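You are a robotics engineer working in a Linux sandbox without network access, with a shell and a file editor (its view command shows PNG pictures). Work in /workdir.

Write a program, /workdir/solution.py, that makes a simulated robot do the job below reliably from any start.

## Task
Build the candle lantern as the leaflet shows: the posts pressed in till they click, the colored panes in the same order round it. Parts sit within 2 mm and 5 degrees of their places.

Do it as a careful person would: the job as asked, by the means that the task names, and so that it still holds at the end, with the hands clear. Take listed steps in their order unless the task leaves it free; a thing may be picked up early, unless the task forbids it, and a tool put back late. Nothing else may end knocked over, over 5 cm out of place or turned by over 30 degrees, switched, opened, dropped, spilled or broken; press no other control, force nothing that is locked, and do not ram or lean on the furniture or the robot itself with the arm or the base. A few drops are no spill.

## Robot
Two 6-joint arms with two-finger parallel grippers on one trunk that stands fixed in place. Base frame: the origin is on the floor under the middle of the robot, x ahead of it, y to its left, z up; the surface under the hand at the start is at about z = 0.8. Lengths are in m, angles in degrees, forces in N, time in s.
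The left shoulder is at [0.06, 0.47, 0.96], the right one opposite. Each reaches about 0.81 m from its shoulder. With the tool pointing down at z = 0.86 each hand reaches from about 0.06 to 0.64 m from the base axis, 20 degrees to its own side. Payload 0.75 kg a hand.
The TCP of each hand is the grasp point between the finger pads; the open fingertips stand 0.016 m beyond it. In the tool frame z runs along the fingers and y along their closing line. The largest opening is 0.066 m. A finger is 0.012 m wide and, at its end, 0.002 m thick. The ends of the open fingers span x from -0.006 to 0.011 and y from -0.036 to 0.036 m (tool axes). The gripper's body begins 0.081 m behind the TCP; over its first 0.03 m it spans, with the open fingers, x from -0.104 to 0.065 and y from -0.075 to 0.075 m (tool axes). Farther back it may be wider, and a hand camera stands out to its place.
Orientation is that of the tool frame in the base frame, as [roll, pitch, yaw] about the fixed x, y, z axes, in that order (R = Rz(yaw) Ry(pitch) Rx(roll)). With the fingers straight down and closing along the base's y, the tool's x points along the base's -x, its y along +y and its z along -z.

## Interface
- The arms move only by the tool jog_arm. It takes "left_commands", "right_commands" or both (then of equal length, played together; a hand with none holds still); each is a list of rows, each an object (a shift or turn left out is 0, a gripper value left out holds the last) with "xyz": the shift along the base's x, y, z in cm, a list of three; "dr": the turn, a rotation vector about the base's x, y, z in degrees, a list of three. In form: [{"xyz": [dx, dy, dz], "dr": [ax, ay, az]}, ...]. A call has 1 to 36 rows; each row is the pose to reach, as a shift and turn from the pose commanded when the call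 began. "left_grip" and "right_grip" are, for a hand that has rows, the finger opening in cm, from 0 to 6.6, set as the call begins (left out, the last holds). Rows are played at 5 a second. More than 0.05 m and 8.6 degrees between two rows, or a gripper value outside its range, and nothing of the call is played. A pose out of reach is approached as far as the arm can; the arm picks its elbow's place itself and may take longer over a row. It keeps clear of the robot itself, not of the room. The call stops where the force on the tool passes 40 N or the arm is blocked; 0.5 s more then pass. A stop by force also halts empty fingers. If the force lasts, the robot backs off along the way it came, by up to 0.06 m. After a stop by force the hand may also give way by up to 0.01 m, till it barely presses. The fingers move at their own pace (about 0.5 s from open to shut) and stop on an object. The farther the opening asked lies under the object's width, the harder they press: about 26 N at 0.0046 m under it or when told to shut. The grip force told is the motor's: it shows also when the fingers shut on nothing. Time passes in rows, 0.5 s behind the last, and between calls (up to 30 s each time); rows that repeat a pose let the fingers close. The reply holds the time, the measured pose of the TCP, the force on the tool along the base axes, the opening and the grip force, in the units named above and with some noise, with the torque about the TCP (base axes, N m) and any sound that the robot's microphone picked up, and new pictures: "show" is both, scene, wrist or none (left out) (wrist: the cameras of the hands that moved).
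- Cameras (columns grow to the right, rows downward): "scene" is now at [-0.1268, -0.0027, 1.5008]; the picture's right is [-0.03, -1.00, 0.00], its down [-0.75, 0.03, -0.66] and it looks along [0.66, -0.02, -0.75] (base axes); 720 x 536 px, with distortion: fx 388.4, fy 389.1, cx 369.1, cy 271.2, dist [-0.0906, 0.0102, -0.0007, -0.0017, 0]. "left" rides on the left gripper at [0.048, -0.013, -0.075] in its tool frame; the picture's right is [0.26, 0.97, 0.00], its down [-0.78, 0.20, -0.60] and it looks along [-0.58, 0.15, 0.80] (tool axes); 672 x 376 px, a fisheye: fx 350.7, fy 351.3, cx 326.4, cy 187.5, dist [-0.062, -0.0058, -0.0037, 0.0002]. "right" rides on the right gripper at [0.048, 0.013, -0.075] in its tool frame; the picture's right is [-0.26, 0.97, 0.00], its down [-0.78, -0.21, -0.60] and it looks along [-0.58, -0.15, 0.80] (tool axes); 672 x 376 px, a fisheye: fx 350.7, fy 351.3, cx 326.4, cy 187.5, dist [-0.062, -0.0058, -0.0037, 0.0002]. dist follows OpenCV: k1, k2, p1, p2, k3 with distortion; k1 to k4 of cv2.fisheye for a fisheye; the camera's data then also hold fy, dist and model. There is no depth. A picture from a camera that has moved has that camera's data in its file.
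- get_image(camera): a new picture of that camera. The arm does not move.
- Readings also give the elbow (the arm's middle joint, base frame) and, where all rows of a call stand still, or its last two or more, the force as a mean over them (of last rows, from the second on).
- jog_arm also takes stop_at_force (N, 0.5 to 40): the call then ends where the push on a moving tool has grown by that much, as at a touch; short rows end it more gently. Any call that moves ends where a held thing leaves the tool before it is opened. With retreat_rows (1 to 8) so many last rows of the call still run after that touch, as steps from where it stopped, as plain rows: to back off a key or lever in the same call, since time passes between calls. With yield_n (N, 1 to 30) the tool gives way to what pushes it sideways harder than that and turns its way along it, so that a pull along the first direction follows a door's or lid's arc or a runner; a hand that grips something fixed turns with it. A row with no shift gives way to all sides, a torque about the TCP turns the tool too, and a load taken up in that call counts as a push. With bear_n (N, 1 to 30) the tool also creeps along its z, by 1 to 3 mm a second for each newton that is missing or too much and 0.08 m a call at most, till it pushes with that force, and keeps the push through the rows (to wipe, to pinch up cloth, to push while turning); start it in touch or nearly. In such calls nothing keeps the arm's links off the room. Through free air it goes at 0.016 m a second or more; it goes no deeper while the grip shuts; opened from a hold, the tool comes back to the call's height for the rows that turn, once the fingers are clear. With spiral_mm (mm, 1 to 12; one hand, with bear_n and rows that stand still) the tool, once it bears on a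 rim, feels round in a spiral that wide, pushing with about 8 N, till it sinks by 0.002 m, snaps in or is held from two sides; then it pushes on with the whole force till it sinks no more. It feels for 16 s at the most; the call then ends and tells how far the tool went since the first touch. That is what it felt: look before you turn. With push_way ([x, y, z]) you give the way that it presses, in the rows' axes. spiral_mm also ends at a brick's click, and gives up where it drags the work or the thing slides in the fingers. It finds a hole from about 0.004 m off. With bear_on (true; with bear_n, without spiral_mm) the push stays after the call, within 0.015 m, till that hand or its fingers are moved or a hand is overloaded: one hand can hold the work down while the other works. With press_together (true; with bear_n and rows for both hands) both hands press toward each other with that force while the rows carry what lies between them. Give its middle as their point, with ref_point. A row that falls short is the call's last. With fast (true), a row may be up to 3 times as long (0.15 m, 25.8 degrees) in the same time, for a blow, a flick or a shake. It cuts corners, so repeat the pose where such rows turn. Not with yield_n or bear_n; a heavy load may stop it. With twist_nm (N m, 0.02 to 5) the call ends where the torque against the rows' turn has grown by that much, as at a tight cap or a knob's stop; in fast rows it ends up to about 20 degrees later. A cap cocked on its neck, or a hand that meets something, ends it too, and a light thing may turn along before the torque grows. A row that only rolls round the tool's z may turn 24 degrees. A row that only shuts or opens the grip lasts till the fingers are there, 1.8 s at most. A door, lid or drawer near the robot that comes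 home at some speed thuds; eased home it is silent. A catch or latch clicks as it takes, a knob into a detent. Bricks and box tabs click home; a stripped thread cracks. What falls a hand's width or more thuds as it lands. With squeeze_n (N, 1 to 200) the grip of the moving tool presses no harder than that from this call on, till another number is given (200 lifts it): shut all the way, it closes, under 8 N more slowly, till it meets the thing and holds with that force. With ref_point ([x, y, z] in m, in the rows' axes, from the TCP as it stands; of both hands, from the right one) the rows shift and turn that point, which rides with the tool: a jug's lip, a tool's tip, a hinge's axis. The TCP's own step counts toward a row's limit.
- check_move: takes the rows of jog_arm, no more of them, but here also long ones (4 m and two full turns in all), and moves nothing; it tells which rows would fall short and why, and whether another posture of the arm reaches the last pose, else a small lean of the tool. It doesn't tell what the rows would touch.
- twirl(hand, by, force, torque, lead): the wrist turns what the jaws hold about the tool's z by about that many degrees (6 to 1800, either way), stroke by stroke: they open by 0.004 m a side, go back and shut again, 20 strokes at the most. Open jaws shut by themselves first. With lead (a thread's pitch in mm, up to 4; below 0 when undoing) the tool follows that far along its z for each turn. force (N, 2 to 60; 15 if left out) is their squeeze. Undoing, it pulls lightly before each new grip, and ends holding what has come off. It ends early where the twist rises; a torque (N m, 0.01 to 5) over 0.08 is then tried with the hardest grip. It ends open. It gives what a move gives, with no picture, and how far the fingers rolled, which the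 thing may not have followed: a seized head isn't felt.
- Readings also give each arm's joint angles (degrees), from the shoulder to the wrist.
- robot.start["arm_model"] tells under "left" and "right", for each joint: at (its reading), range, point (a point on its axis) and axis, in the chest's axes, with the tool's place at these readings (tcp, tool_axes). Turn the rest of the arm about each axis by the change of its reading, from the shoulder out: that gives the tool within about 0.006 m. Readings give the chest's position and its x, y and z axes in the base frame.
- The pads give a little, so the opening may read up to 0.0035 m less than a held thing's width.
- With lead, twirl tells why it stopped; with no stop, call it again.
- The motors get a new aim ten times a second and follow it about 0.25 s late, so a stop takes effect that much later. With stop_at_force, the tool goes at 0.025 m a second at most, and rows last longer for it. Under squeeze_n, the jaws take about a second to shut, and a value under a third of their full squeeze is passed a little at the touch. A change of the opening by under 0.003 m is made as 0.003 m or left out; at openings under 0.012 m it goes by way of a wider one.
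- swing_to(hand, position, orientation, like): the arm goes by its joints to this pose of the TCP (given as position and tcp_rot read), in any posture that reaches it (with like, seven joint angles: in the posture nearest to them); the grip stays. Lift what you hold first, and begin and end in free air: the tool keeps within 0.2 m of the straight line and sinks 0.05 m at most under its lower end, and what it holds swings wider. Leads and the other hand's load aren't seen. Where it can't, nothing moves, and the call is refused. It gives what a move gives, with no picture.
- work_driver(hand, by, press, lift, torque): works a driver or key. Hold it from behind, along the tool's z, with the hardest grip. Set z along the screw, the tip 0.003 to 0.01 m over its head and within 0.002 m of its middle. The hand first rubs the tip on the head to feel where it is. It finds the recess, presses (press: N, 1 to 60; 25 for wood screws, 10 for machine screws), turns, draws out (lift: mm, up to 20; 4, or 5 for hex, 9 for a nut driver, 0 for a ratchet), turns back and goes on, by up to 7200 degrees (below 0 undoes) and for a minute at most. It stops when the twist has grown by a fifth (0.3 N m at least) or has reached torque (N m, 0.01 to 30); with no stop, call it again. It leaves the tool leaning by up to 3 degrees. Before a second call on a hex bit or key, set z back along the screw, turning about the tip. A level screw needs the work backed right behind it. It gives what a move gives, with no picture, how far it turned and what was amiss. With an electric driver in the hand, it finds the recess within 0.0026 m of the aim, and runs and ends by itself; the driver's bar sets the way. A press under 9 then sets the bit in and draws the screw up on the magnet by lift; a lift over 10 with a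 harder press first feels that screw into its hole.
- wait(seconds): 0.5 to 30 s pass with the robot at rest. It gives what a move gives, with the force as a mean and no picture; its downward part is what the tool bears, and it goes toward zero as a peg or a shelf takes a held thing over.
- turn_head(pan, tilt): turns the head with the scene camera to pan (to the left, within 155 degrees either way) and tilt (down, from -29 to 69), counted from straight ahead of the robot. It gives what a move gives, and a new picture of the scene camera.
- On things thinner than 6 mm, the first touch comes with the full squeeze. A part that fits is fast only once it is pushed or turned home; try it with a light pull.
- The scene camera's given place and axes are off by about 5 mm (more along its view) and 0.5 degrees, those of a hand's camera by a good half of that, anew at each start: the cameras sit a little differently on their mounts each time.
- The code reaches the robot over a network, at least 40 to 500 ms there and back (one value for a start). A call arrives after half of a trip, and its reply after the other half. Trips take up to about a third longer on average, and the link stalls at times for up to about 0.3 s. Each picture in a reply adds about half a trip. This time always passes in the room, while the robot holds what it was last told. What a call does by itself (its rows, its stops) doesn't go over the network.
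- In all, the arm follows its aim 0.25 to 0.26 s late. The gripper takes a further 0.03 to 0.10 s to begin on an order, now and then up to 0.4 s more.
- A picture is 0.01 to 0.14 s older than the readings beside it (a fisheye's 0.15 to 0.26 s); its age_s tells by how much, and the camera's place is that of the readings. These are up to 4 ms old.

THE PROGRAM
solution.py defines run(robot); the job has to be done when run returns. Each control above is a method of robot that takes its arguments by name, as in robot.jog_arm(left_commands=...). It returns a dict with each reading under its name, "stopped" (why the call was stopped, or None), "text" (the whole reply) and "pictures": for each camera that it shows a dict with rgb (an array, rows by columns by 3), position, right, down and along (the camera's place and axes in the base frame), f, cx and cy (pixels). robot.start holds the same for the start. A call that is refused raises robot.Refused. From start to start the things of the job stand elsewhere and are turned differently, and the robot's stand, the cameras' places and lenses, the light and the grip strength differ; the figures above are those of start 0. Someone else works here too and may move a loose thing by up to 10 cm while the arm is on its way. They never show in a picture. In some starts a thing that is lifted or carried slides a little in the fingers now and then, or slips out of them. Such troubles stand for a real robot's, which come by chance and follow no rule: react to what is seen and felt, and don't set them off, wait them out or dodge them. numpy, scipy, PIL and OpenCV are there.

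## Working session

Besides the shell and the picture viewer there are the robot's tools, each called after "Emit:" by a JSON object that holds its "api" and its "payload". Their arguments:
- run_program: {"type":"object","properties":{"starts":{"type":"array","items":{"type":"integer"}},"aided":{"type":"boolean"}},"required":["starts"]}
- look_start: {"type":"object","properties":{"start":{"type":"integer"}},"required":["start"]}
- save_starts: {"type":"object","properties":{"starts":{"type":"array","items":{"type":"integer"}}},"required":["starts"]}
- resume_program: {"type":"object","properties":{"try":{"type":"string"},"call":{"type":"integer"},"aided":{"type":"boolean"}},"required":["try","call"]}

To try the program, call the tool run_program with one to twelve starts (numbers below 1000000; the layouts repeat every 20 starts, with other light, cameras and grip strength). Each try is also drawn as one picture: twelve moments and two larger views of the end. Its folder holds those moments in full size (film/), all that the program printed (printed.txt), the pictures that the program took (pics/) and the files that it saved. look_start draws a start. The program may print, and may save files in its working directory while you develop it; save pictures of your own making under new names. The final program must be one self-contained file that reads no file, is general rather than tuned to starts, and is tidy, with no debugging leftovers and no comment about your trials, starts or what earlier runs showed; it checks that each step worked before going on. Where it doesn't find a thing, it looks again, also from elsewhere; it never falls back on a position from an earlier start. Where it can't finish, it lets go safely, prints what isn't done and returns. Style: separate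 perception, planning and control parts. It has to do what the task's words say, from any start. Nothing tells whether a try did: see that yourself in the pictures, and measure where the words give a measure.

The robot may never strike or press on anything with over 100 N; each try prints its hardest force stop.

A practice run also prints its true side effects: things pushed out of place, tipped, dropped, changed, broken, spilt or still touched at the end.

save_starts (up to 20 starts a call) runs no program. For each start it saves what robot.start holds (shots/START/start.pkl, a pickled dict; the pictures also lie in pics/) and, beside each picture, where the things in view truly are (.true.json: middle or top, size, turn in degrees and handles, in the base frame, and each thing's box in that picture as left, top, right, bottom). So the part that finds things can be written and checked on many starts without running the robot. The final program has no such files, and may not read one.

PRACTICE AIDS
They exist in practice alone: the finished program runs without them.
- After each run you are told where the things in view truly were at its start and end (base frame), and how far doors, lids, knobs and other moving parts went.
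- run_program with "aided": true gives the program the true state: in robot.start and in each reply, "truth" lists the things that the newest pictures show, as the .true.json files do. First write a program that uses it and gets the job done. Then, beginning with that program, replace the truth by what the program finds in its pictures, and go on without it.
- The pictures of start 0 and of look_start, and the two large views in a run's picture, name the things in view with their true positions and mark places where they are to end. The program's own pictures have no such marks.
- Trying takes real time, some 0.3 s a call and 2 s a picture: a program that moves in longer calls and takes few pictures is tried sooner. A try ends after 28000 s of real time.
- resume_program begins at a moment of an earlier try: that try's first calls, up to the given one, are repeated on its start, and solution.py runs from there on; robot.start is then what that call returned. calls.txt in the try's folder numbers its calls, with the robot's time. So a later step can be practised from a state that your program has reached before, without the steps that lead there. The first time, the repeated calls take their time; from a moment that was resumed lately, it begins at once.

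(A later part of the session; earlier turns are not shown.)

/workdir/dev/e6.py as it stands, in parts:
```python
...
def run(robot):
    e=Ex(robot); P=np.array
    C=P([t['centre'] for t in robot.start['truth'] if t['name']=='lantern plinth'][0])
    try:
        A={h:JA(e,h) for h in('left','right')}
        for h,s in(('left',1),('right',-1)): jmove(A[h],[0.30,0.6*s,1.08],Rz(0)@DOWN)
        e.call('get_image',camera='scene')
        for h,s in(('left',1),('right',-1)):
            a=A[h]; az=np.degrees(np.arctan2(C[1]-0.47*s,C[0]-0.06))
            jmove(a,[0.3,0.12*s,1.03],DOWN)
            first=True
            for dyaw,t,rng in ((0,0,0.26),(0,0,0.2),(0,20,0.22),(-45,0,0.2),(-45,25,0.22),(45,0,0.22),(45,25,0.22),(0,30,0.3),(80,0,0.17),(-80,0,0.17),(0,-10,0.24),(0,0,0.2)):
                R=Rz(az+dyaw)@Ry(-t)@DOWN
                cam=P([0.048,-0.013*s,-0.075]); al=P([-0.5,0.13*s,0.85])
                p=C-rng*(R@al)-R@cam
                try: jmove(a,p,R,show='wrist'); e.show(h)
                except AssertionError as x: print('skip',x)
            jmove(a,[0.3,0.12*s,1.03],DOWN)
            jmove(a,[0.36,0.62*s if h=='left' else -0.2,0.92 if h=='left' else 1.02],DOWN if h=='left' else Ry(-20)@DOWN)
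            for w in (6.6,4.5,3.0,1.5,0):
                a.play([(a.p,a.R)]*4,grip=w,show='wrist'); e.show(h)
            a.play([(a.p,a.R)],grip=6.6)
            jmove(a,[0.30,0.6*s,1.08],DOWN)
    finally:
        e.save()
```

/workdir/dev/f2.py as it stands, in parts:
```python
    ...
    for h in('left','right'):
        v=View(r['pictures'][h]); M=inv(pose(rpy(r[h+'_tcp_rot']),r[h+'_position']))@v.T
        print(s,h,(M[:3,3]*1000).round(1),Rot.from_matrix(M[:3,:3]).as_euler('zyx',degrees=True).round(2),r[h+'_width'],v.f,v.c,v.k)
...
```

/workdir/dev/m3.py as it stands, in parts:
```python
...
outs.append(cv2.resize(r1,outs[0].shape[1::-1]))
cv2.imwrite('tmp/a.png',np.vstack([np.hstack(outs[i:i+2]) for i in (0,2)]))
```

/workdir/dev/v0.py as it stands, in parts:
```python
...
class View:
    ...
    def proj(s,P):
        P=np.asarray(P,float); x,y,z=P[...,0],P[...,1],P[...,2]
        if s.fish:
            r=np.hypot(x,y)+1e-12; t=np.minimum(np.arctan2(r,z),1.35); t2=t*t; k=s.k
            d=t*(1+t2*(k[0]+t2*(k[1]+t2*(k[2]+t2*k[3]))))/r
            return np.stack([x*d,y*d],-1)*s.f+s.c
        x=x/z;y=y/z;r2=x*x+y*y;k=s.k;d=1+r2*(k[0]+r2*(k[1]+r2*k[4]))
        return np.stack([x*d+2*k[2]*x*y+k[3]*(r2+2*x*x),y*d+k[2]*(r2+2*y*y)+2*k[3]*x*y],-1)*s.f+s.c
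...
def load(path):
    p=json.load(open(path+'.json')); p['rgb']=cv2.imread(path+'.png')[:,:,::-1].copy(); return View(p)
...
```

```bash
mkdir -p /workdir/src; cd /workdir/src; cat > a_geometry.py <<'E'
"""Builds the candle lantern: candle, four posts, four panes, top.

Lengths are in metres and angles in radians unless a name says otherwise. A pose is a 4 x 4 matrix.
The file has five parts: geometry, perception, planning, control and the job itself.
"""
import itertools
from dataclasses import dataclass

import cv2
import numpy as np
from scipy.spatial.transform import Rotation

# ======================================================================================
# Geometry: poses, the arms and the parts
# ======================================================================================

MM, DEG = 0.001, np.pi / 180
HANDS = ("left", "right")
X, Y, Z = np.eye(3)


def unit(v):
    return v / (np.linalg.norm(v, axis=-1, keepdims=True) + 1e-12)


def wrap(angle, period=2 * np.pi):
    return (angle + period / 2) % period - period / 2


def shift(x=0.0, y=0.0, z=0.0):
    pose = np.eye(4)
    pose[:3, 3] = x, y, z
    return pose


def turn(vector):
    pose = np.eye(4)
    pose[:3, :3] = cv2.Rodrigues(np.asarray(vector, float))[0]
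    return pose


def posed(rotation, place):
    pose = shift(*place)
    pose[:3, :3] = rotation[:3, :3]
    return pose


def inverse(pose):
    return posed(pose[:3, :3].T, -pose[:3, :3].T @ pose[:3, 3])


def apply(pose, points):
    return np.asarray(points) @ pose[:3, :3].T + pose[:3, 3]


def nudge(step):
    """The pose of a six-vector: a shift, then a rotation vector."""
    return posed(turn(step[3:]), step[:3])


def step_of(pose):
    return np.r_[pose[:3, 3], Rotation.from_matrix(pose[:3, :3]).as_rotvec()]


def yaw_of(pose):
    return np.arctan2(pose[1, 0], pose[0, 0])


def lean_of(pose):
    return np.arccos(np.clip(pose[2, 2], -1, 1))


def spread(across, up, tilt, yaw):
    """Standard deviations of a pose, from millimetres and degrees."""
    return np.array([across * MM, across * MM, up * MM, tilt * DEG, tilt * DEG, yaw * DEG])


class Linkage:
    """Kinematics of one arm. Joints: shoulder pan, shoulder lift, elbow, and three of the wrist."""

    UPPER, OFFSET, FORE, HAND = 0.3, 0.06, 0.3, 0.2
    LOW = np.array([-172, -100, 13, -172, -102, -172]) * DEG
    HIGH = np.array([172, 69, 170, 172, 123, 172]) * DEG

    def __init__(self, hand):
        side = 1 if hand == "left" else -1
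        self.shoulder = np.array([0.06, 0.47 * side, 0.96])
        self.axes = np.array([-side * Z, Y, Y, -side * Z, Y, -side * Z])
        self.links = [shift(*self.shoulder), shift(), shift(self.OFFSET, 0, self.UPPER),
                      shift(z=self.FORE), shift(), shift()]
        self.sense = -side

    def frames(self, joints):
        """The frame behind each joint, and the tool's frame last."""
        pose, frames = np.eye(4), []
        for link, axis, angle in zip(self.links, self.axes, joints):
            pose = pose @ link @ turn(axis * angle)
            frames.append(pose)
        return frames + [pose @ shift(z=self.HAND)]

    def tool(self, joints):
        return self.frames(joints)[-1]

    def jacobian(self, joints, point):
        """How a point that rides with the tool shifts and turns with each joint."""
        frames = np.array(self.frames(joints)[:6])
        axes = np.einsum("nij,nj->ni", frames[:, :3, :3], self.axes)
        return np.c_[np.cross(axes, point - frames[:, :3, 3]), axes].T

    def solve(self, pose):
        """Joint angles for a tool pose, elbow up. Out of reach, the elbow comes out below its limit."""
        wrist = pose[:3, 3] - self.HAND * pose[:3, 2] - self.shoulder
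        upper, bend = np.hypot(self.UPPER, self.OFFSET), np.arctan2(self.OFFSET, self.UPPER)
        cosine = (wrist @ wrist - upper ** 2 - self.FORE ** 2) / (2 * upper * self.FORE)
        elbow = np.arccos(np.clip(cosine, -1, 1))
        pan = np.arctan2(wrist[1], wrist[0])
        lift = (np.arctan2(np.hypot(*wrist[:2]), wrist[2]) - bend
                - np.arctan2(self.FORE * np.sin(elbow), upper + self.FORE * np.cos(elbow)))
        rest = (turn(Z * pan) @ turn(Y * (lift + elbow + bend))).T @ posed(pose, (0, 0, 0))
        return np.array([self.sense * pan, lift, elbow + bend, self.sense * np.arctan2(rest[1, 2], rest[0, 2]),
                         lean_of(rest), self.sense * np.arctan2(rest[2, 1], -rest[2, 0])])

    def allows(self, joints):
        return bool(np.all(joints > self.LOW) and np.all(joints < self.HIGH))


class Shape:
    """The edges by which a part is recognised and the solids that hide things, given in millimetres."""

    def __init__(self, spacing):
        self.spacing = spacing
        self.edges, self.solids = [], []

    def sampled(self, start, end):
        start, end = np.array(start, float), np.array(end, float)
        count = max(2, int(np.linalg.norm(end - start) / self.spacing))
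        along = (np.arange(count)[:, None] + 0.75) / (count + 0.5)
        return np.c_[(start + along * (end - start)) * MM, np.tile(unit(end - start), (count, 1))]

    def line(self, start, end):
        self.edges.append(self.sampled(start, end))

    def rectangle(self, x, y, z, half_x, half_y):
        corners = [(x + i * half_x, y + j * half_y, z) for i, j in ((1, 1), (-1, 1), (-1, -1), (1, -1))]
        for k in range(4):
            self.line(corners[k - 1], corners[k])

    def circle(self, centre, radius, axis=2):
        u, v = np.eye(3)[[axis - 2, axis - 1]]
        angle = np.linspace(0, 2 * np.pi, max(10, int(2 * np.pi * radius / self.spacing)), endpoint=False)[:, None]
        self.edges.append(np.c_[(centre + radius * (np.cos(angle) * u + np.sin(angle) * v)) * MM,
                                np.cos(angle) * v - np.sin(angle) * u])

    def solid(self, low, high, axis=None):
        """A box, or with an axis the cylinder inside it."""
        self.solids.append((np.array(low) * MM, np.array(high) * MM, axis))

    def box(self, half_x, half_y, bottom, top):
        self.solid((-half_x, -half_y, bottom), (half_x, half_y, top))
        for z in (bottom, top):
            self.rectangle(0, 0, z, half_x, half_y)
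        for x, y in itertools.product((-half_x, half_x), (-half_y, half_y)):
            self.line((x, y, bottom), (x, y, top))

    def outline(self, eye):
        """Edge points with their directions, the flanks of the cylinders as seen from the eye included."""
        edges = list(self.edges)
        for low, high, axis in self.solids:
            if axis is not None:
                way, centre, radius = np.eye(3)[axis], (low + high) / 2, (high - low)[axis - 1] / 2
                out = (eye - centre) * (1 - way)
                cosine = min(1.0, radius / np.linalg.norm(out))
                half = way * (high - low) / 2
                for side in (-1, 1):
                    flank = centre + radius * (cosine * unit(out) + side * np.sqrt(1 - cosine ** 2)
                                               * np.cross(way, unit(out)))
                    edges.append(self.sampled((flank - half) / MM, (flank + half) / MM))
        edges = np.vstack(edges)
        return edges[:, :3], edges[:, 3:]

    def hides(self, points, eye, margin):
        """Which points lie behind the solids, grown by the margin, as seen from the eye."""
        rays = eye - points + 1e-9
        hidden = np.zeros(len(points), bool)
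        for low, high, axis in self.solids:
            near, far = np.sort([(low - margin - points) / rays, (high + margin - points) / rays], axis=0)
            enter, leave = np.maximum(near.max(1), 0), np.minimum(far.min(1), 1)
            if axis is not None:
                across = 1 - np.eye(3)[axis]
                start, way = (points - (low + high) / 2) * across, rays * across
                nearest = np.clip(-np.sum(start * way, 1) / np.sum(way * way, 1), enter, leave)
                gap = np.linalg.norm(start + nearest[:, None] * way, axis=1)
                leave = np.where(gap < (high - low)[axis - 1] / 2 + margin, leave, -1)
            hidden |= leave > enter
        return hidden


CORNERS = ((1, 1), (-1, 1), (-1, -1), (1, -1))


def plinth_shape():
    """Origin: the middle of the upper face."""
    shape = Shape(4)
    shape.box(62, 62, -18, 0)
    shape.circle((0, 0, 0), 20.85)
    shape.spacing = 2.4
    for i, j in CORNERS:
        shape.rectangle(48 * i, 48 * j, 0, 4.85, 4.85)
    return shape


def post_shape():
    """Origin: the middle of the shoulder above the tenon."""
    shape = Shape(6)
    shape.solid((-4, -4, 0), (4, 4, 100))
    shape.solid((-3, -3, 100), (3, 3, 107), axis=2)
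    for i, j in CORNERS:
        shape.solid(*np.sort([(2.05 * i, 2.05 * j, 0), (8 * i, 8 * j, 100)], axis=0))
        for x, y in ((8 * i, 2.05 * j), (2.05 * i, 8 * j), (8 * i, 8 * j)):
            shape.line((x, y, 0), (x, y, 100))
        for z in (0, 100):
            shape.line((8 * i, 2.05 * j, z), (8 * i, 8 * j, z))
            shape.line((2.05 * i, 8 * j, z), (8 * i, 8 * j, z))
    return shape


def pane_shape():
    """Origin: the middle of the lower edge; x runs along it."""
    shape = Shape(4)
    shape.box(43, 1.5, 0, 98)
    return shape


def top_shape():
    """Origin: the middle of the underside; the handle lies along x."""
    shape = Shape(4)
    for z in (0, 8):
        shape.rectangle(0, 0, z, 62, 62)
        shape.rectangle(0, 0, z, 36, 36)
    for low, high in (((36, -62), (62, 62)), ((-62, -62), (-36, 62)), ((-62, 36), (62, 62)), ((-62, -62), (62, -36))):
        shape.solid((*low, 0), (*high, 8))
    for i, j in CORNERS:
        shape.circle((48 * i, 48 * j, 8), 3.8)
    shape.solid((-25, -7, 43), (25, 7, 57), axis=0)
    for x in (-25, 25):
        shape.circle((x, 0, 50), 7, axis=0)
    return shape


def candle_shape():
    """Origin: the middle of the underside."""
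    shape = Shape(3)
    shape.solid((-20, -20, 0), (20, 20, 20), axis=2)
    shape.solid((-18, -18, 20), (18, 18, 42), axis=2)
    for z, radius in ((0, 20), (20, 20), (42, 18)):
        shape.circle((0, 0, z), radius)
    return shape


PLINTH, POST, PANE, TOP, CANDLE = plinth_shape(), post_shape(), pane_shape(), top_shape(), candle_shape()
E
cat > b_picture.py <<'E'


# ======================================================================================
# Perception: pictures, and the belief about arms and parts that is fitted to their edges
# ======================================================================================

class Picture:
    """One camera picture with its lens, and the edges in it."""

    DIRECTIONS = 8

    def __init__(self, data):
        self.rgb = data["rgb"].astype(np.float32)
        self.size = np.array(self.rgb.shape[1::-1])
        self.focal, self.centre = np.array([data["f"], data["fy"]]), np.array([data["cx"], data["cy"]])
        self.distortion, self.fisheye = np.array(data["dist"]), data["model"] == "fisheye"
        axes = np.array([data["right"], data["down"], data["along"]]).T
        self.pose = posed(Rotation.from_matrix(axes).as_matrix(), data["position"])
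        self.covered = np.zeros(self.rgb.shape[:2], np.uint8)
        self.gaps = None

    def project(self, points):
        """Pixels of points that are given in the camera's frame."""
        xy, z, k = points[..., :2], points[..., 2:], self.distortion
        if self.fisheye:
            radius = np.linalg.norm(xy, axis=-1, keepdims=True) + 1e-12
            angle = np.minimum(np.arctan2(radius, z), 1.35)
            return xy / radius * angle * np.polyval([*k[::-1], 1], angle ** 2) * self.focal + self.centre
        xy = np.clip(xy / np.maximum(z, 0.01), -1.6, 1.6)
        square = np.sum(xy ** 2, axis=-1, keepdims=True)
        slant = np.array([k[3], k[2]])
        bent = xy * (np.polyval([k[4], k[1], k[0], 1], square) + 2 * (xy @ slant)[..., None]) + square * slant
        return bent * self.focal + self.centre

    def project_edges(self, points, directions):
        """Pixels of edge points, and the edges' normals there."""
        pixels = self.project(points)
        along = unit(self.project(points + 1e-4 * directions) - pixels)
        return pixels, along[..., ::-1] * (-1, 1)

    def sample(self, pixels, image=None, method=cv2.INTER_CUBIC):
        grid = pixels.astype(np.float32).reshape(len(pixels), -1, 2)
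        image = self.rgb if image is None else image
        values = cv2.remap(image, grid, None, method, borderMode=cv2.BORDER_REPLICATE)
        return values.reshape(pixels.shape[:-1] + image.shape[2:])

    def shows(self, pixels):
        inside = np.all((pixels > 4) & (pixels < self.size - 5), axis=-1)
        if self.fisheye:
            inside &= np.linalg.norm(pixels - self.centre, axis=-1) < 335
        return inside & (self.sample(pixels, self.covered, cv2.INTER_NEAREST) == 0)

    def edge_gaps(self, pixels, normals):
        """How far each pixel is from an edge that runs the same way."""
        if self.gaps is None:
            smooth = cv2.GaussianBlur(np.log(self.rgb + 20), None, 1.0)
            across, down = (cv2.Sobel(smooth, cv2.CV_32F, *order) / 8 for order in ((1, 0), (0, 1)))
            edges = cv2.Canny((across * 1000).astype(np.int16), (down * 1000).astype(np.int16), 18, 32,
                              L2gradient=True) > 0
            angle = np.arctan2(2 * np.sum(across * down, 2), np.sum(across ** 2 - down ** 2, 2)) / 2
            sector = np.pi / self.DIRECTIONS
            self.gaps = np.array([cv2.distanceTransform(
                np.uint8(~(edges & (np.abs(wrap(angle - k * sector, np.pi)) < sector))), cv2.DIST_L2, 3)
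                for k in range(self.DIRECTIONS)])
        column, row = np.moveaxis(np.clip(np.rint(pixels), 0, self.size - 1).astype(int), -1, 0)
        way = np.rint(np.arctan2(normals[..., 1], normals[..., 0]) / np.pi * self.DIRECTIONS).astype(int)
        return self.gaps[way % self.DIRECTIONS, row, column]

    def find_edges(self, pixels, normals, reach):
        """For each pixel, the offset along its normal to the most likely edge, and that edge's weight."""
        offsets = np.arange(-reach - 1.5, reach + 1.6, 0.25)
        line = pixels[:, None] + offsets[:, None] * normals[:, None]
        along = normals[:, None, ::-1] * (1, -1)
        profile = sum(self.sample(line + k * along) for k in (-1.2, 0, 1.2)) / 3
        slope = np.linalg.norm(profile[:, 6:] - profile[:, :-6], axis=2)
        offsets = offsets[3:-3]
        contrast = slope / (profile[:, 3:-3].mean(2) + 20)
        peaks = np.zeros(slope.shape, bool)
        peaks[:, 1:-1] = (slope[:, 1:-1] >= slope[:, :-2]) & (slope[:, 1:-1] > slope[:, 2:])
        merit = peaks * np.minimum(contrast, 0.3) * np.exp(-(offsets / reach) ** 2)
        rows, best = np.arange(len(pixels)), np.clip(merit.argmax(1), 1, len(offsets) - 2)
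        before, peak, after = (slope[rows, best + k] for k in (-1, 0, 1))
        fine = np.clip((before - after) / (before - 2 * peak + after - 1e-9) / 2, -1, 1) * 0.25
        return offsets[best] + fine, peaks[rows, best] * np.clip((contrast[rows, best] - 0.04) / 0.12, 0, 1)
E
cd ..; python3 - <<'E'
import sys
exec(open('src/a_geometry.py').read()+open('src/b_picture.py').read())
import pickle
r=pickle.load(open('shots/0/start.pkl','rb'))
sys.path.insert(0,'dev'); import v0
for c in('scene','left'):
    p=Picture(r['pictures'][c]); v=v0.View(r['pictures'][c]); P=np.array([[.1,.2,.5],[-.3,.1,.4]]); print(p.project(P)-v.proj(P))
for h in HANDS:
    K=Linkage(h); T=posed(Rotation.from_euler('xyz',r[h+'_tcp_rot'],degrees=True).as_matrix(),r[h+'_position']); q=K.solve(T); print(q/DEG,r[h+'_joint angles'],np.abs(K.tool(q)-T).max())
print([len(s.outline(np.array([.1,.1,.2]))[0]) for s in(PLINTH,POST,PANE,TOP,CANDLE)])
E
```

```text
[[ 0.00000000e+00  0.00000000e+00]
 [-5.68434189e-14  0.00000000e+00]]
[[0. 0.]
 [0. 0.]]
[5.17780844e+01 1.63348807e+01 7.72311007e+01 6.74446193e-02
 8.76362711e+01 5.15683124e+01] [51.8, 16.4, 0.0, 77.1, 0.1, 87.7, 51.5] 2.220446049250313e-16
[4.96787168e+01 3.94398579e+00 8.01827805e+01 9.09315275e-02
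 9.70009722e+01 4.95833266e+01] [49.7, 4.0, 0.0, 80.1, 0.1, 97.0, 49.5] 4.440892098500626e-16
[360, 228, 188, 476, 145]
```

```bash
cd /workdir; cat > dev/lib.py <<'E'
import glob,pickle,json,sys,time
from scipy.optimize import least_squares
exec(''.join(open(f).read() for f in sorted(glob.glob('/workdir/src/[a-y]_*.py'))))
np.set_printoptions(linewidth=200,suppress=True,precision=2)
def rtool(r,h): return posed(Rotation.from_euler('xyz',r[h+'_tcp_rot'],degrees=True).as_matrix(),r[h+'_position'])
def drawpts(pic,sets,scale=2,gamma=0.7):
    im=cv2.resize((255*(np.clip(pic.rgb[:,:,::-1],0,255)/255.)**gamma).astype(np.uint8),None,fx=scale,fy=scale,interpolation=cv2.INTER_CUBIC)
    for uv,col in sets:
        for u in np.asarray(uv).reshape(-1,2):
            if np.all(np.abs(u)<5000): cv2.circle(im,tuple(np.round(((u+0.5)*scale-0.5)*16).astype(int)),14,col,-1,cv2.LINE_AA,4)
    return im
def sheet(path,ims,cols):
    H=max(i.shape[0] for i in ims);W=max(i.shape[1] for i in ims);M=np.zeros((-(-len(ims)//cols)*H,cols*W,3),np.uint8)
    for k,im in enumerate(ims): r,c=divmod(k,cols); M[r*H:r*H+im.shape[0],c*W:c*W+im.shape[1]]=im
    cv2.imwrite(path,M)
def label(im,t,y=14): cv2.putText(im,t,(4,y),0,0.5,(0,0,255),1); return im
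E
cat > dev/f3.py <<'E'
exec(open('dev/lib.py').read())
views=[]
for s in (0,2,11):
    L=pickle.load(open(f'runs/008_start{s}/log.pkl','rb'))
    for h in HANDS:
        rs=[r for n,k,r in L if h in r.get('pictures',{})]
        M=np.mean([step_of(inverse(rtool(r,h))@Picture(r['pictures'][h]).pose) for r in rs],0)
        if s==0: print(h,M[:3]*1000,M[3:].round(4).tolist())
        for r in rs[-5:-1]: views.append(((s,h),Picture(r['pictures'][h]),r[h+'_width'],nudge(M)))
keys=sorted({v[0] for v in views})
# lines in the left camera's tool frame, y relative to the pad plane; side -1 = near finger
V0=np.array([[[9,-1.5,14],[22,-21,-30]],[[9,-1.5,14],[-1.5,-1.5,15.5]],[[-1.5,-1.5,15.5],[-12,-1.5,-35]],
             [[9,-1,14],[22,21,-30]],[[9,-1.3,13.5],[-1,-1.3,13.6]],[[-1,-1.3,13.6],[-12,-1,-35]]])*MM
p=views[4*2][1]; Mi=inverse(views[8][3]); w=views[8][2]
for li,side,uv in((0,-1,(60,128)),(2,-1,(150,250)),(3,1,(570,233)),(5,1,(444,290))):
    def f(x): return p.project(apply(Mi,np.array([x[0],V0[li,1,1]+side*w/2,x[1]])))-uv
    x=least_squares(f,V0[li,1,[0,2]]).x; V0[li,1,[0,2]]=x
print(V0*1000)
side=np.array([-1,-1,-1,1,1,1]); N=[12,5,12,12,5,12]
def pts(V,v,m):
    P=np.vstack([V[i,0]+np.linspace(.08 if N[i]>5 else .25,.9 if N[i]>5 else .75,N[i])[:,None]*(V[i,1]-V[i,0])+side[i]*v[2]/2*Y for i in range(6)]); D=np.vstack([np.tile(unit(V[i,1]-V[i,0]),(N[i],1)) for i in range(6)])
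    mir=np.array([1,1 if v[0][1]=='left' else -1,1]); T=inverse(nudge(m)@v[3])
    return v[1].project_edges(apply(T,P*mir),D*mir@T[:3,:3].T)
x=np.r_[V0.ravel(),np.zeros(6*len(keys))]; x0=x.copy(); sg=np.r_[np.tile([.002]*3+[.01]*3,6),np.tile([.002]*3+[.005]*3,len(keys))]
un=lambda x,v:(x[:36].reshape(6,2,3),v,x[36+6*keys.index(v[0]):][:6])
for reach in(20,12,6,3,2):
    ms=[]
    for v in views:
        u,n=pts(*un(x,v)); o,wt=v[1].find_edges(u,n,reach); ms.append((u+o[:,None]*n,n,wt*v[1].shows(u)))
    def res(x): return np.concatenate([np.sum((pts(*un(x,v))[0]-m)*n,1)*wt for v,(m,n,wt) in zip(views,ms)]+[(x-x0)/sg*0.3])
    o=least_squares(res,x,loss='cauchy',f_scale=max(.4,reach/6),x_scale=sg,max_nfev=12); x=o.x; print(reach,np.median(np.abs(o.fun)))
print(x[:36].reshape(6,6)*1000)
for i,k in enumerate(keys): print(k,x[36+6*i:][:3]*1000,x[39+6*i:][:3]/DEG)
print(np.array([np.abs(o.fun[i*58:(i+1)*58]).mean() for i in range(len(views))]).reshape(-1,4))
sheet('tmp/a.png',[drawpts(v[1],[(pts(*un(x,v))[0],(0,255,0))],1) for v in views[::3]],2)
E
time python3 dev/f3.py
```

```text
left [ 48.4  -13.08 -74.21] [-0.5428, -0.4175, 1.2627]
right [ 48.03  12.94 -75.4 ] [-0.4482, -0.5804, 1.7584]
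[[[  9.    -1.5   14.  ]
  [ 17.3  -21.   -30.8 ]]

 [[  9.    -1.5   14.  ]
  [ -1.5   -1.5   15.5 ]]

 [[ -1.5   -1.5   15.5 ]
  [ -6.06  -1.5  -32.45]]

 [[  9.    -1.    14.  ]
  [ 17.33  21.   -29.29]]

 [[  9.    -1.3   13.5 ]
  [ -1.    -1.3   13.6 ]]

 [[ -1.    -1.3   13.6 ]
  [ -9.18  -1.   -26.4 ]]]
20 0.8123964034087774
12 0.270878538872499
6 0.18022636502448677
3 0.14124463724592884
2 0.13143061553045665
[[  9.91  -2.25  14.37  19.2  -23.38 -33.03]
 [  9.2   -0.58  14.54   1.05  -0.27  15.01]
 [  0.2   -0.38  15.22 -16.2   -5.03 -29.87]
 [  9.82   0.74  14.87  18.63  20.56 -29.62]
 [  3.73  -0.44  12.49  -7.89   1.84  19.64]
 [ -0.42  -0.41  13.51 -15.31   3.79 -27.58]]
(0, 'left') [ 0.72 -1.61 -0.38] [-0.38 -0.1   0.13]
(0, 'right') [-1.89  2.    0.31] [ 0.13 -0.21  0.12]
(2, 'left') [ 1.32  0.39 -0.12] [-0.26  0.17 -0.26]
(2, 'right') [-1.03  0.37  1.5 ] [-0.04 -1.83  0.04]
(11, 'left') [-1.15 -0.24 -0.33] [0.02 0.23 0.02]
(11, 'right') [-0.68  2.14 -1.52] [0.05 0.01 0.07]
[[0.11 0.09 0.15 0.22]
 [0.15 0.2  0.28 0.22]
 [0.15 0.12 0.17 0.16]
 [0.56 0.42 0.53 0.44]
 [0.18 0.24 0.13 0.2 ]
 [0.15 0.2  0.2  0.27]]
real	0m40.354s
user	0m33.406s
sys	0m0.330s
```

```bash
cd /workdir; cat > dev/k1.py <<'E'
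exec(open('dev/lib.py').read())
MOUNT={(0,'left'):[.72,-1.61,-.38],(0,'right'):[-1.89,2,.31],(2,'left'):[1.32,.39,-.12],(2,'right'):[0,0,0],(11,'left'):[-1.15,-.24,-.33],(11,'right'):[-.68,2.14,-1.52]}
BLADE=np.array([[10,0,15],[10,2,15],[0,0,15],[19,22,-31],[19,3,-31],[-16,4,-29],[-28,8,-65],[24,28,-60],[-28,40,-65],[22,4,-60]])*MM
KN=np.array([[19+10.5*np.cos(a),y,-53+10.5*np.sin(a)] for a in np.linspace(0,6,12) for y in(4,25)])*MM
def cover(pic,M,w):
    for s in(-1,1):
        for S in(BLADE,KN):
            P=S*[1,s,1]+s*w/2*Y; P=np.vstack([P+k*(np.roll(P,j,0)-P) for k in(0,.3,.6) for j in (1,2,3)])
            cv2.fillConvexPoly(pic.covered,cv2.convexHull(pic.project(apply(inverse(M),P)).astype(np.int32)),1)
    pic.covered=cv2.dilate(pic.covered,np.ones((11,11)))
rng=np.random.default_rng(0)
def search(pic,T,P,D,C):
    P=P[::max(1,len(P)//70)]; D=D[::max(1,len(D)//70)]
    u,n=pic.project_edges(apply(T,P),D@T[:3,:3].T)
    Lc=np.linalg.cholesky(C); Zs=rng.standard_normal((8000,6))
    for tol,shrink in((10,.3),(6,.15),(4,.08),(2.5,.04),(2,0)):
        S=Zs@Lc.T; Q=np.einsum('kij,nj->kni',Rotation.from_rotvec(S[:,3:]).as_matrix(),P)+S[:,None,:3]
        u=pic.project(apply(T,Q)); g=pic.edge_gaps(u,n[None]); ok=pic.shows(u)
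        sc=np.where(ok,np.maximum(0,1-(g/tol)**2),0.4).mean(1)-0.004*(Zs**2).sum(1)
        best=np.argsort(-sc)[:40]; top=Zs[best[0]]
        J=np.array([(pic.project(apply(T@nudge(Lc[:,k]*.01),P))-pic.project(apply(T,P))).ravel()/.01 for k in range(6)]).T
        Cs=np.linalg.inv(J.T@J/len(P)/(tol*.3)**2+np.eye(6)*4)
        Zs=np.repeat(Zs[best],50,0)+rng.multivariate_normal(np.zeros(6),Cs,2000)
    return Lc@top,sc[best[0]]
out=[];ims=[]
for s in (0,2,11):
    L=pickle.load(open(f'runs/008_start{s}/log.pkl','rb'))
    t=[t for t in L[0][2]['truth'] if t['name']=='lantern plinth'][0]; W=posed(turn(Z*t['yaw']*DEG),t['centre'][:2]+[.818])
    for h in HANDS:
        rs=[r for n,k,r in L if h in r.get('pictures',{})]
        M=shift(*np.array(MOUNT[s,h])*MM)@nudge(np.mean([step_of(inverse(rtool(r,h))@Picture(r['pictures'][h]).pose) for r in rs],0))
        for r in rs[:-5]:
            t0=time.time(); pic=Picture(r['pictures'][h]); cover(pic,M,r[h+'_width']); T=inverse(rtool(r,h)@M)@W
            def vis(T):
                eye=inverse(T)[:3,3]; P,D=PLINTH.outline(eye); k=~PLINTH.hides(P,eye,-.0002)&pic.shows(pic.project(apply(T,P))); return P[k],D[k]
            x,sc=search(pic,T,*vis(T),np.diag(spread(12,6,2.5,3)**2)); T=T@nudge(x)
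            for reach in(6,4,2.5,2):
                P,D=vis(T); u,n=pic.project_edges(apply(T,P),D@T[:3,:3].T); o,wt=pic.find_edges(u,n,reach); m=u+o[:,None]*n
                f=least_squares(lambda x:np.sum((pic.project(apply(T@nudge(x),P))-m)*n,1)*wt,np.zeros(6),loss='cauchy',f_scale=max(.3,reach/6),x_scale=1e-3); T=T@nudge(f.x)
            tool=W@inverse(T)@inverse(M); K=Linkage(h); q=K.solve(rtool(r,h)); dq=K.solve(tool)-q
            out.append((s,h,q,W,T,M)); print(s,h[0],(q/DEG).round(),'dq',dq/DEG,'dp',((tool-rtool(r,h))[:3,3]*1000).round(1),'sc %.2f res %.2f in %.2f t%.1f'%(sc,np.median(np.abs(f.fun[wt>.5])),np.mean((np.abs(o)<1)&(wt>.2)),time.time()-t0))
            im=drawpts(pic,[(u,(0,255,0))],1); im[cv2.morphologyEx(pic.covered,cv2.MORPH_GRADIENT,np.ones((2,2)))>0]=(255,0,0); ims.append(im)
pickle.dump(out,open('tmp/k1.pkl','wb')); sheet('tmp/a.png',ims[::8],3)
E
time python3 dev/k1.py
```

```text
0 l [52. 16. 77.  0. 88. 52.] dq [ 0.17  0.61 -0.69 -0.43  0.37 -2.74] dp [ 1.4 -1.4 -1.1] sc 0.88 res 0.19 in 1.00 t0.8
0 l [57. 24. 77.  1. 80.  2.] dq [ 0.31  0.21  0.09 -0.52 -0.62 -2.54] dp [ 0.3 -1.8 -2.2] sc 0.80 res 0.22 in 0.99 t0.5
0 l [56. 32. 73.  1. 76.  1.] dq [ 0.27  0.33 -0.15 -0.53 -0.39 -2.39] dp [ 0.5 -1.8 -2.1] sc 0.88 res 0.14 in 1.00 t0.6
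0 l [ 57.  15. 106.   0.  40.   1.] dq [ 0.42  0.37 -0.51 -1.22  0.28 -1.48] dp [ 0.4 -1.8 -0.4] sc 0.84 res 0.23 in 0.96 t0.6
0 l [ 51.  34.  69.   1.  78. -49.] dq [ 0.2  -0.04  0.47 -0.09 -0.96 -2.66] dp [-0.4 -1.8 -2.1] sc 0.84 res 0.20 in 0.96 t0.6
0 l [ 38.  23.  97.  29.  53. -78.] dq [ 0.35  0.01 -0.06 -0.36 -0.54 -2.24] dp [ 0.2 -2.  -0.1] sc 0.80 res 0.26 in 0.97 t0.6
0 l [61. 36. 63. -0. 81. 51.] dq [ 0.26  0.49 -0.4  -0.71  0.06 -2.46] dp [ 0.7 -1.  -2.4] sc 0.90 res 0.17 in 0.97 t0.7
0 l [ 73.  27.  91. -28.  54.  77.] dq [ 0.27  0.33 -0.04 -0.75  0.02 -2.28] dp [-0.3 -0.6 -1.7] sc 0.83 res 0.24 in 1.00 t0.6
0 l [ 60.  -5. 130.  -4.  25.   9.] dq [ 0.81  0.24 -0.2  -2.94 -0.08  0.45] dp [-0.2 -2.   0. ] sc 0.86 res 0.22 in 1.00 t0.6
0 l [59. 47. 52. -1. 82. 84.] dq [ 0.2   0.4  -0.17 -0.65  0.09 -2.58] dp [ 0.2  0.3 -2.9] sc 0.83 res 0.14 in 0.89 t0.6
0 l [ 51.  45.  57.   1.  81. -84.] dq [ 0.22 -0.45  1.28  0.09 -1.61 -2.26] dp [-1.6 -1.8 -2.4] sc 0.85 res 0.17 in 0.99 t0.7
0 l [ 56.  42.  51.   1. 100.   1.] dq [ 0.13 -0.31  1.16 -0.32 -1.42 -2.85] dp [ 0.3 -0.7 -3.5] sc 0.85 res 0.16 in 0.97 t0.6
0 l [56. 33. 72.  1. 76.  1.] dq [ 0.26  0.33 -0.05 -0.51 -0.55 -2.47] dp [ 0.5 -1.8 -2.7] sc 0.92 res 0.18 in 0.99 t0.6
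0 r [50.  4. 80.  0. 97. 50.] dq [ 1.02  0.44 -0.3  -2.76 -0.2   1.4 ] dp [ 3.9  0.2 -1.2] sc 0.75 res 0.09 in 1.00 t0.6
0 r [59. 29. 68.  1. 83.  2.] dq [ 0.75  0.44 -0.31 -2.29 -0.49  1.11] dp [ 2.8  1.8 -2.2] sc 0.88 res 0.16 in 0.94 t0.5
0 r [58. 38. 62.  1. 80.  1.] dq [ 0.86  0.52 -0.42 -2.4  -0.47  1.23] dp [ 1.8  2.4 -2.6] sc 0.88 res 0.13 in 0.99 t0.5
0 r [ 58.  19. 100.   0.  42.   1.] dq [ 0.93  0.58 -0.57 -2.65 -0.25  1.57] dp [ 0.4  3.9 -1.3] sc 0.88 res 0.14 in 0.97 t0.5
0 r [61. 44. 52. -0. 84. 49.] dq [ 0.8   0.81 -1.12 -2.46  0.23  1.25] dp [ 2.1  2.2 -1.8] sc 0.91 res 0.14 in 1.00 t0.5
0 r [ 74.  32.  83. -27.  57.  75.] dq [ 0.79  0.68 -0.86 -2.5   0.27  1.19] dp [1.  5.2 1.5] sc 0.86 res 0.21 in 1.00 t0.5
0 r [ 53.  37.  61.   1.  83. -49.] dq [ 0.97  0.55 -0.56 -2.47 -0.25  1.49] dp [ 1.4  2.5 -2.1] sc 0.89 res 0.20 in 0.99 t0.5
0 r [ 41.  28.  90.  28.  55. -76.] dq [ 1.08  0.54 -0.71 -2.46  0.13  1.4 ] dp [-2.1  2.2 -3.7] sc 0.85 res 0.19 in 1.00 t0.5
0 r [ 61.  -0. 126.  -3.  25.   7.] dq [ 0.96  0.54 -0.42 -2.76 -0.43  1.72] dp [-0.7  4.6 -0.3] sc 0.87 res 0.16 in 0.96 t0.6
0 r [ 53.  50.  45.   1.  87. -84.] dq [ 0.96  0.91 -1.21 -2.08  0.32  1.25] dp [-0.4  3.2 -2.7] sc 0.88 res 0.14 in 0.99 t0.5
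0 r [61. 57. 34. -1. 90. 84.] dq [ 0.82  0.8  -1.12 -2.65  0.38  1.2 ] dp [ 1.5  0.9 -2. ] sc 0.90 res 0.14 in 0.99 t0.6
0 r [ 59.  51.  33.   1. 107.   2.] dq [ 0.9   0.58 -0.57 -2.45 -0.4   1.29] dp [ 1.3  2.4 -3. ] sc 0.92 res 0.10 in 1.00 t0.5
0 r [58. 40. 62.  1. 80.  1.] dq [ 0.88  0.55 -0.47 -2.5  -0.45  1.34] dp [ 2.   2.4 -2.7] sc 0.88 res 0.12 in 0.96 t0.5
2 l [ 56.  36.  46.  -0. 100.  55.] dq [-1.55 -1.46  2.65  4.22 -2.18 -0.2 ] dp [-1.   0.4 -0.1] sc 0.93 res 0.14 in 1.00 t0.8
2 l [61. 23. 78.  1. 80.  2.] dq [-1.07 -0.75  1.27  3.76 -1.74  0.21] dp [-3.2 -2.7  0.3] sc 0.82 res 0.17 in 0.98 t0.5
2 l [61. 31. 75.  1. 75.  1.] dq [-1.07 -0.71  1.25  3.76 -1.75  0.27] dp [-2.4 -2.5  0.4] sc 0.91 res 0.12 in 1.00 t0.6
2 l [ 61.  14. 108.   1.  40.   1.] dq [-0.87 -0.6   0.67  3.27 -1.1   0.76] dp [ 0.1 -0.6  2.5] sc 0.89 res 0.20 in 0.98 t0.5
2 l [ 56.  33.  71.   1.  78. -49.] dq [-0.98 -0.95  1.65  3.85 -2.    0.31] dp [-3.4 -2.9  0.6] sc 0.89 res 0.19 in 0.99 t0.5
2 l [ 42.  23.  98.  29.  54. -78.] dq [-0.94 -0.95  1.23  3.65 -1.62  0.54] dp [ 3.  -1.9  6.1] sc 0.88 res 0.11 in 1.00 t0.5
2 l [65. 35. 65.  0. 81. 51.] dq [-1.28 -0.94  1.61  3.99 -1.8   0.03] dp [-1.9 -1.   0.7] sc 0.89 res 0.14 in 0.99 t0.5
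2 l [ 77.  26.  93. -28.  54.  78.] dq [-1.03 -0.53  0.74  3.66 -1.03  0.41] dp [-2.2  3.  -3. ] sc 0.88 res 0.21 in 1.00 t0.5
2 l [ 64.  -7. 132.  -3.  26.   8.] dq [-0.17 -0.79  0.61  1.28 -0.9   3.2 ] dp [-1.  -0.   2.9] sc 0.91 res 0.19 in 1.00 t0.5
2 l [63. 45. 55. -1. 81. 84.] dq [-1.26 -1.46  2.71  3.97 -2.46  0.09] dp [-1.9  0.4  0.3] sc 0.88 res 0.12 in 0.91 t0.5
2 l [ 55.  44.  59.   1.  81. -84.] dq [-0.95 -1.59  2.93  3.87 -2.92  0.37] dp [-4.  -1.9  0.4] sc 0.81 res 0.23 in 0.98 t0.6
2 l [60. 40. 53.  1. 99.  2.] dq [-1.21 -1.22  2.26  4.   -2.3  -0.  ] dp [-2.8 -1.9 -0.4] sc 0.86 res 0.12 in 1.00 t0.5
2 l [60. 32. 74.  1. 75.  1.] dq [-1.06 -0.74  1.29  3.78 -1.77  0.22] dp [-2.5 -2.6  0.6] sc 0.90 res 0.12 in 1.00 t0.5
2 r [50.  4. 82. -0. 95. 50.] dq [ 0.74  1.6  -3.28 -2.37  1.8   0.58] dp [7.1 3.4 6.5] sc 0.76 res 0.11 in 0.99 t0.5
2 r [61. 23. 78.  1. 79.  3.] dq [ 0.59  0.84 -1.94 -1.71  0.69  0.23] dp [3.9 4.9 3.1] sc 0.91 res 0.15 in 0.98 t0.5
2 r [60. 31. 75.  1. 75.  2.] dq [ 0.66  0.7  -1.77 -1.74  0.59  0.32] dp [3.  5.1 2.8] sc 0.89 res 0.14 in 0.96 t0.5
2 r [ 61.  14. 108.   0.  39.   2.] dq [ 0.56  0.04 -1.07 -1.4   0.65 -0.02] dp [0.9 4.4 5. ] sc 0.88 res 0.21 in 0.98 t0.6
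2 r [64. 36. 66. -0. 78. 50.] dq [ 0.36  0.73 -1.92 -1.86  0.87  0.08] dp [5.  3.1 3.3] sc 0.89 res 0.13 in 0.97 t0.6
2 r [ 77.  27.  92. -28.  54.  78.] dq [ 0.46 -0.25 -0.48 -1.65 -0.01 -0.18] dp [1.2 4.7 6.6] sc 0.83 res 0.23 in 1.00 t0.5
2 r [ 55.  31.  73.   1.  78. -49.] dq [ 1.04  0.55 -1.56 -1.66  0.66  0.78] dp [-0.1  5.6  3.2] sc 0.87 res 0.15 in 0.99 t0.5
2 r [ 42.  23.  98.  29.  53. -78.] dq [ 0.97 -0.18 -0.88 -2.25  0.68  1.49] dp [-1.6  2.4  3.2] sc 0.82 res 0.22 in 0.98 t0.5
2 r [ 63.  -5. 132.  -3.  24.   7.] dq [ 0.36 -0.46 -0.68 -0.5   0.59 -0.87] dp [-0.1  3.2  6.1] sc 0.75 res 0.23 in 0.96 t0.5
2 r [ 55.  42.  61.   1.  79. -84.] dq [ 1.05  0.21 -0.93 -1.48  0.47  0.75] dp [-2.5  4.6  2.7] sc 0.84 res 0.21 in 0.91 t0.6
2 r [63. 45. 55. -1. 80. 84.] dq [ 0.33  0.34 -1.25 -1.99  0.65  0.11] dp [4.6 0.8 3.4] sc 0.88 res 0.14 in 0.99 t0.5
2 r [61. 41. 53.  1. 98.  2.] dq [ 0.71  1.82 -3.68 -1.85  1.57  0.44] dp [3.7 6.3 1.8] sc 0.90 res 0.18 in 0.98 t0.5
2 r [60. 33. 74.  1. 74.  1.] dq [ 0.65  0.76 -1.88 -1.67  0.67  0.29] dp [3.  5.3 2.8] sc 0.85 res 0.16 in 0.93 t0.5
11 l [ 56.  38.  41.  -0. 102.  56.] dq [-0.21  2.77 -4.66 -1.31  4.5  -2.38] dp [ 4.2  5.  -1.4] sc 0.90 res 0.12 in 1.00 t0.7
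11 l [62. 32. 63.  1. 86.  2.] dq [-0.26  1.7  -2.39 -1.26  3.14 -2.49] dp [ 5.   4.6 -2.4] sc 0.88 res 0.16 in 0.96 t0.9
11 l [61. 40. 59.  1. 82.  1.] dq [-0.1   1.97 -2.99 -1.43  3.49 -2.26] dp [ 4.5  4.1 -2.9] sc 0.83 res 0.17 in 0.98 t0.9
11 l [61. 21. 97.  1. 43.  0.] dq [-0.13  1.41 -1.82 -1.38  2.83 -2.4 ] dp [ 3.5  2.8 -4.7] sc 0.87 res 0.14 in 0.97 t0.7
11 l [ 57.  43.  54.   2.  85. -48.] dq [ 0.05  1.98 -3.01 -1.4   3.46 -2.18] dp [ 2.7  4.  -3. ] sc 0.86 res 0.22 in 0.98 t0.5
11 l [ 44.  29.  86.  27.  57. -74.] dq [ 0.28  1.47 -2.32 -2.14  3.22 -1.22] dp [-1.   1.9 -3.9] sc 0.83 res 0.24 in 1.00 t0.5
11 l [65. 46. 45.  0. 89. 50.] dq [-0.29  1.96 -2.99 -1.08  3.23 -2.7 ] dp [ 5.1  4.7 -3.3] sc 0.88 res 0.17 in 1.00 t0.5
11 l [ 77.  33.  80. -26.  58.  73.] dq [-0.37  1.16 -1.6  -1.22  2.58 -2.84] dp [ 8.1  3.8 -1.3] sc 0.82 res 0.22 in 0.98 t0.5
11 l [ 64.   1. 123.  -2.  26.   6.] dq [-0.12  1.28 -1.56 -1.57  2.92 -2.34] dp [ 3.3  2.2 -4.6] sc 0.84 res 0.15 in 1.00 t0.5
11 l [ 56.  56.  34.   1.  93. -83.] dq [ 0.21  2.41 -4.18 -1.71  4.57 -1.6 ] dp [ 0.3  6.5 -2.1] sc 0.85 res 0.18 in 0.98 t0.5
11 l [61. 42. 58.  1. 82.  0.] dq [-0.06  1.94 -2.91 -1.51  3.38 -2.21] dp [ 4.3  4.1 -3. ] sc 0.86 res 0.18 in 0.97 t0.6
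11 r [38. -4. 92. -0. 93. 38.] dq [-0.3  -0.09 -0.16  1.1  -0.5  -4.22] dp [0.4 2.9 1.4] sc 0.76 res 0.09 in 0.96 t0.5
11 r [58. 17. 87.  1. 76.  3.] dq [-0.46 -0.2   0.42  1.47 -1.18 -4.49] dp [-0.   2.6 -0.5] sc 0.88 res 0.15 in 0.90 t0.5
11 r [57. 26. 84.  1. 71.  1.] dq [-0.44 -0.17  0.49  1.58 -1.26 -4.57] dp [-0.2  2.6 -0.9] sc 0.88 res 0.18 in 0.95 t0.5
11 r [ 57.   9. 115.  -0.  37.   2.] dq [-0.43 -0.05  0.11  1.7  -0.98 -4.69] dp [1.2 2.4 0.9] sc 0.85 res 0.12 in 0.96 t0.5
11 r [61. 30. 77. -0. 73. 50.] dq [-0.43 -0.18  0.35  1.46 -0.86 -4.45] dp [-0.3  1.8 -0.2] sc 0.86 res 0.15 in 1.00 t0.5
11 r [ 75.  22. 100. -29.  52.  81.] dq [-0.3  -0.23  0.36  1.2  -0.96 -4.13] dp [-1.4  0.6 -1.1] sc 0.87 res 0.18 in 1.00 t0.5
11 r [ 51.  25.  83.   1.  74. -50.] dq [-0.27 -0.1   0.28  1.55 -0.97 -4.38] dp [-1.   3.6 -0.4] sc 0.87 res 0.17 in 0.98 t0.5
11 r [ 37.  18. 106.  30.  51. -81.] dq [-0.25 -0.03 -0.06  1.45 -0.51 -4.4 ] dp [2.4 2.8 2.3] sc 0.84 res 0.20 in 0.98 t0.5
11 r [ 61. -11. 138.  -4.  24.   8.] dq [-0.66 -0.21  0.03  2.39 -0.68 -5.53] dp [1.4 1.4 2.1] sc 0.88 res 0.19 in 0.97 t0.5
11 r [ 51.  35.  73.   1.  74. -84.] dq [-0.21 -0.24  0.66  1.61 -1.31 -4.02] dp [-1.7  3.4 -1.1] sc 0.88 res 0.14 in 0.98 t0.5
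11 r [60. 38. 68. -1. 75. 84.] dq [-0.33 -0.4   0.89  1.28 -1.25 -4.32] dp [-0.8  1.2 -0.8] sc 0.91 res 0.16 in 0.97 t0.6
11 r [57. 33. 66.  1. 93.  2.] dq [-0.26 -0.23  0.6   1.36 -1.27 -4.35] dp [-1.2  3.  -1.5] sc 0.89 res 0.13 in 0.98 t0.6
11 r [57. 27. 84.  1. 71.  1.] dq [-0.4  -0.12  0.4   1.56 -1.27 -4.57] dp [-0.2  3.1 -0.9] sc 0.91 res 0.17 in 0.98 t0.5
real	0m44.579s
user	0m40.426s
sys	0m2.005s
```

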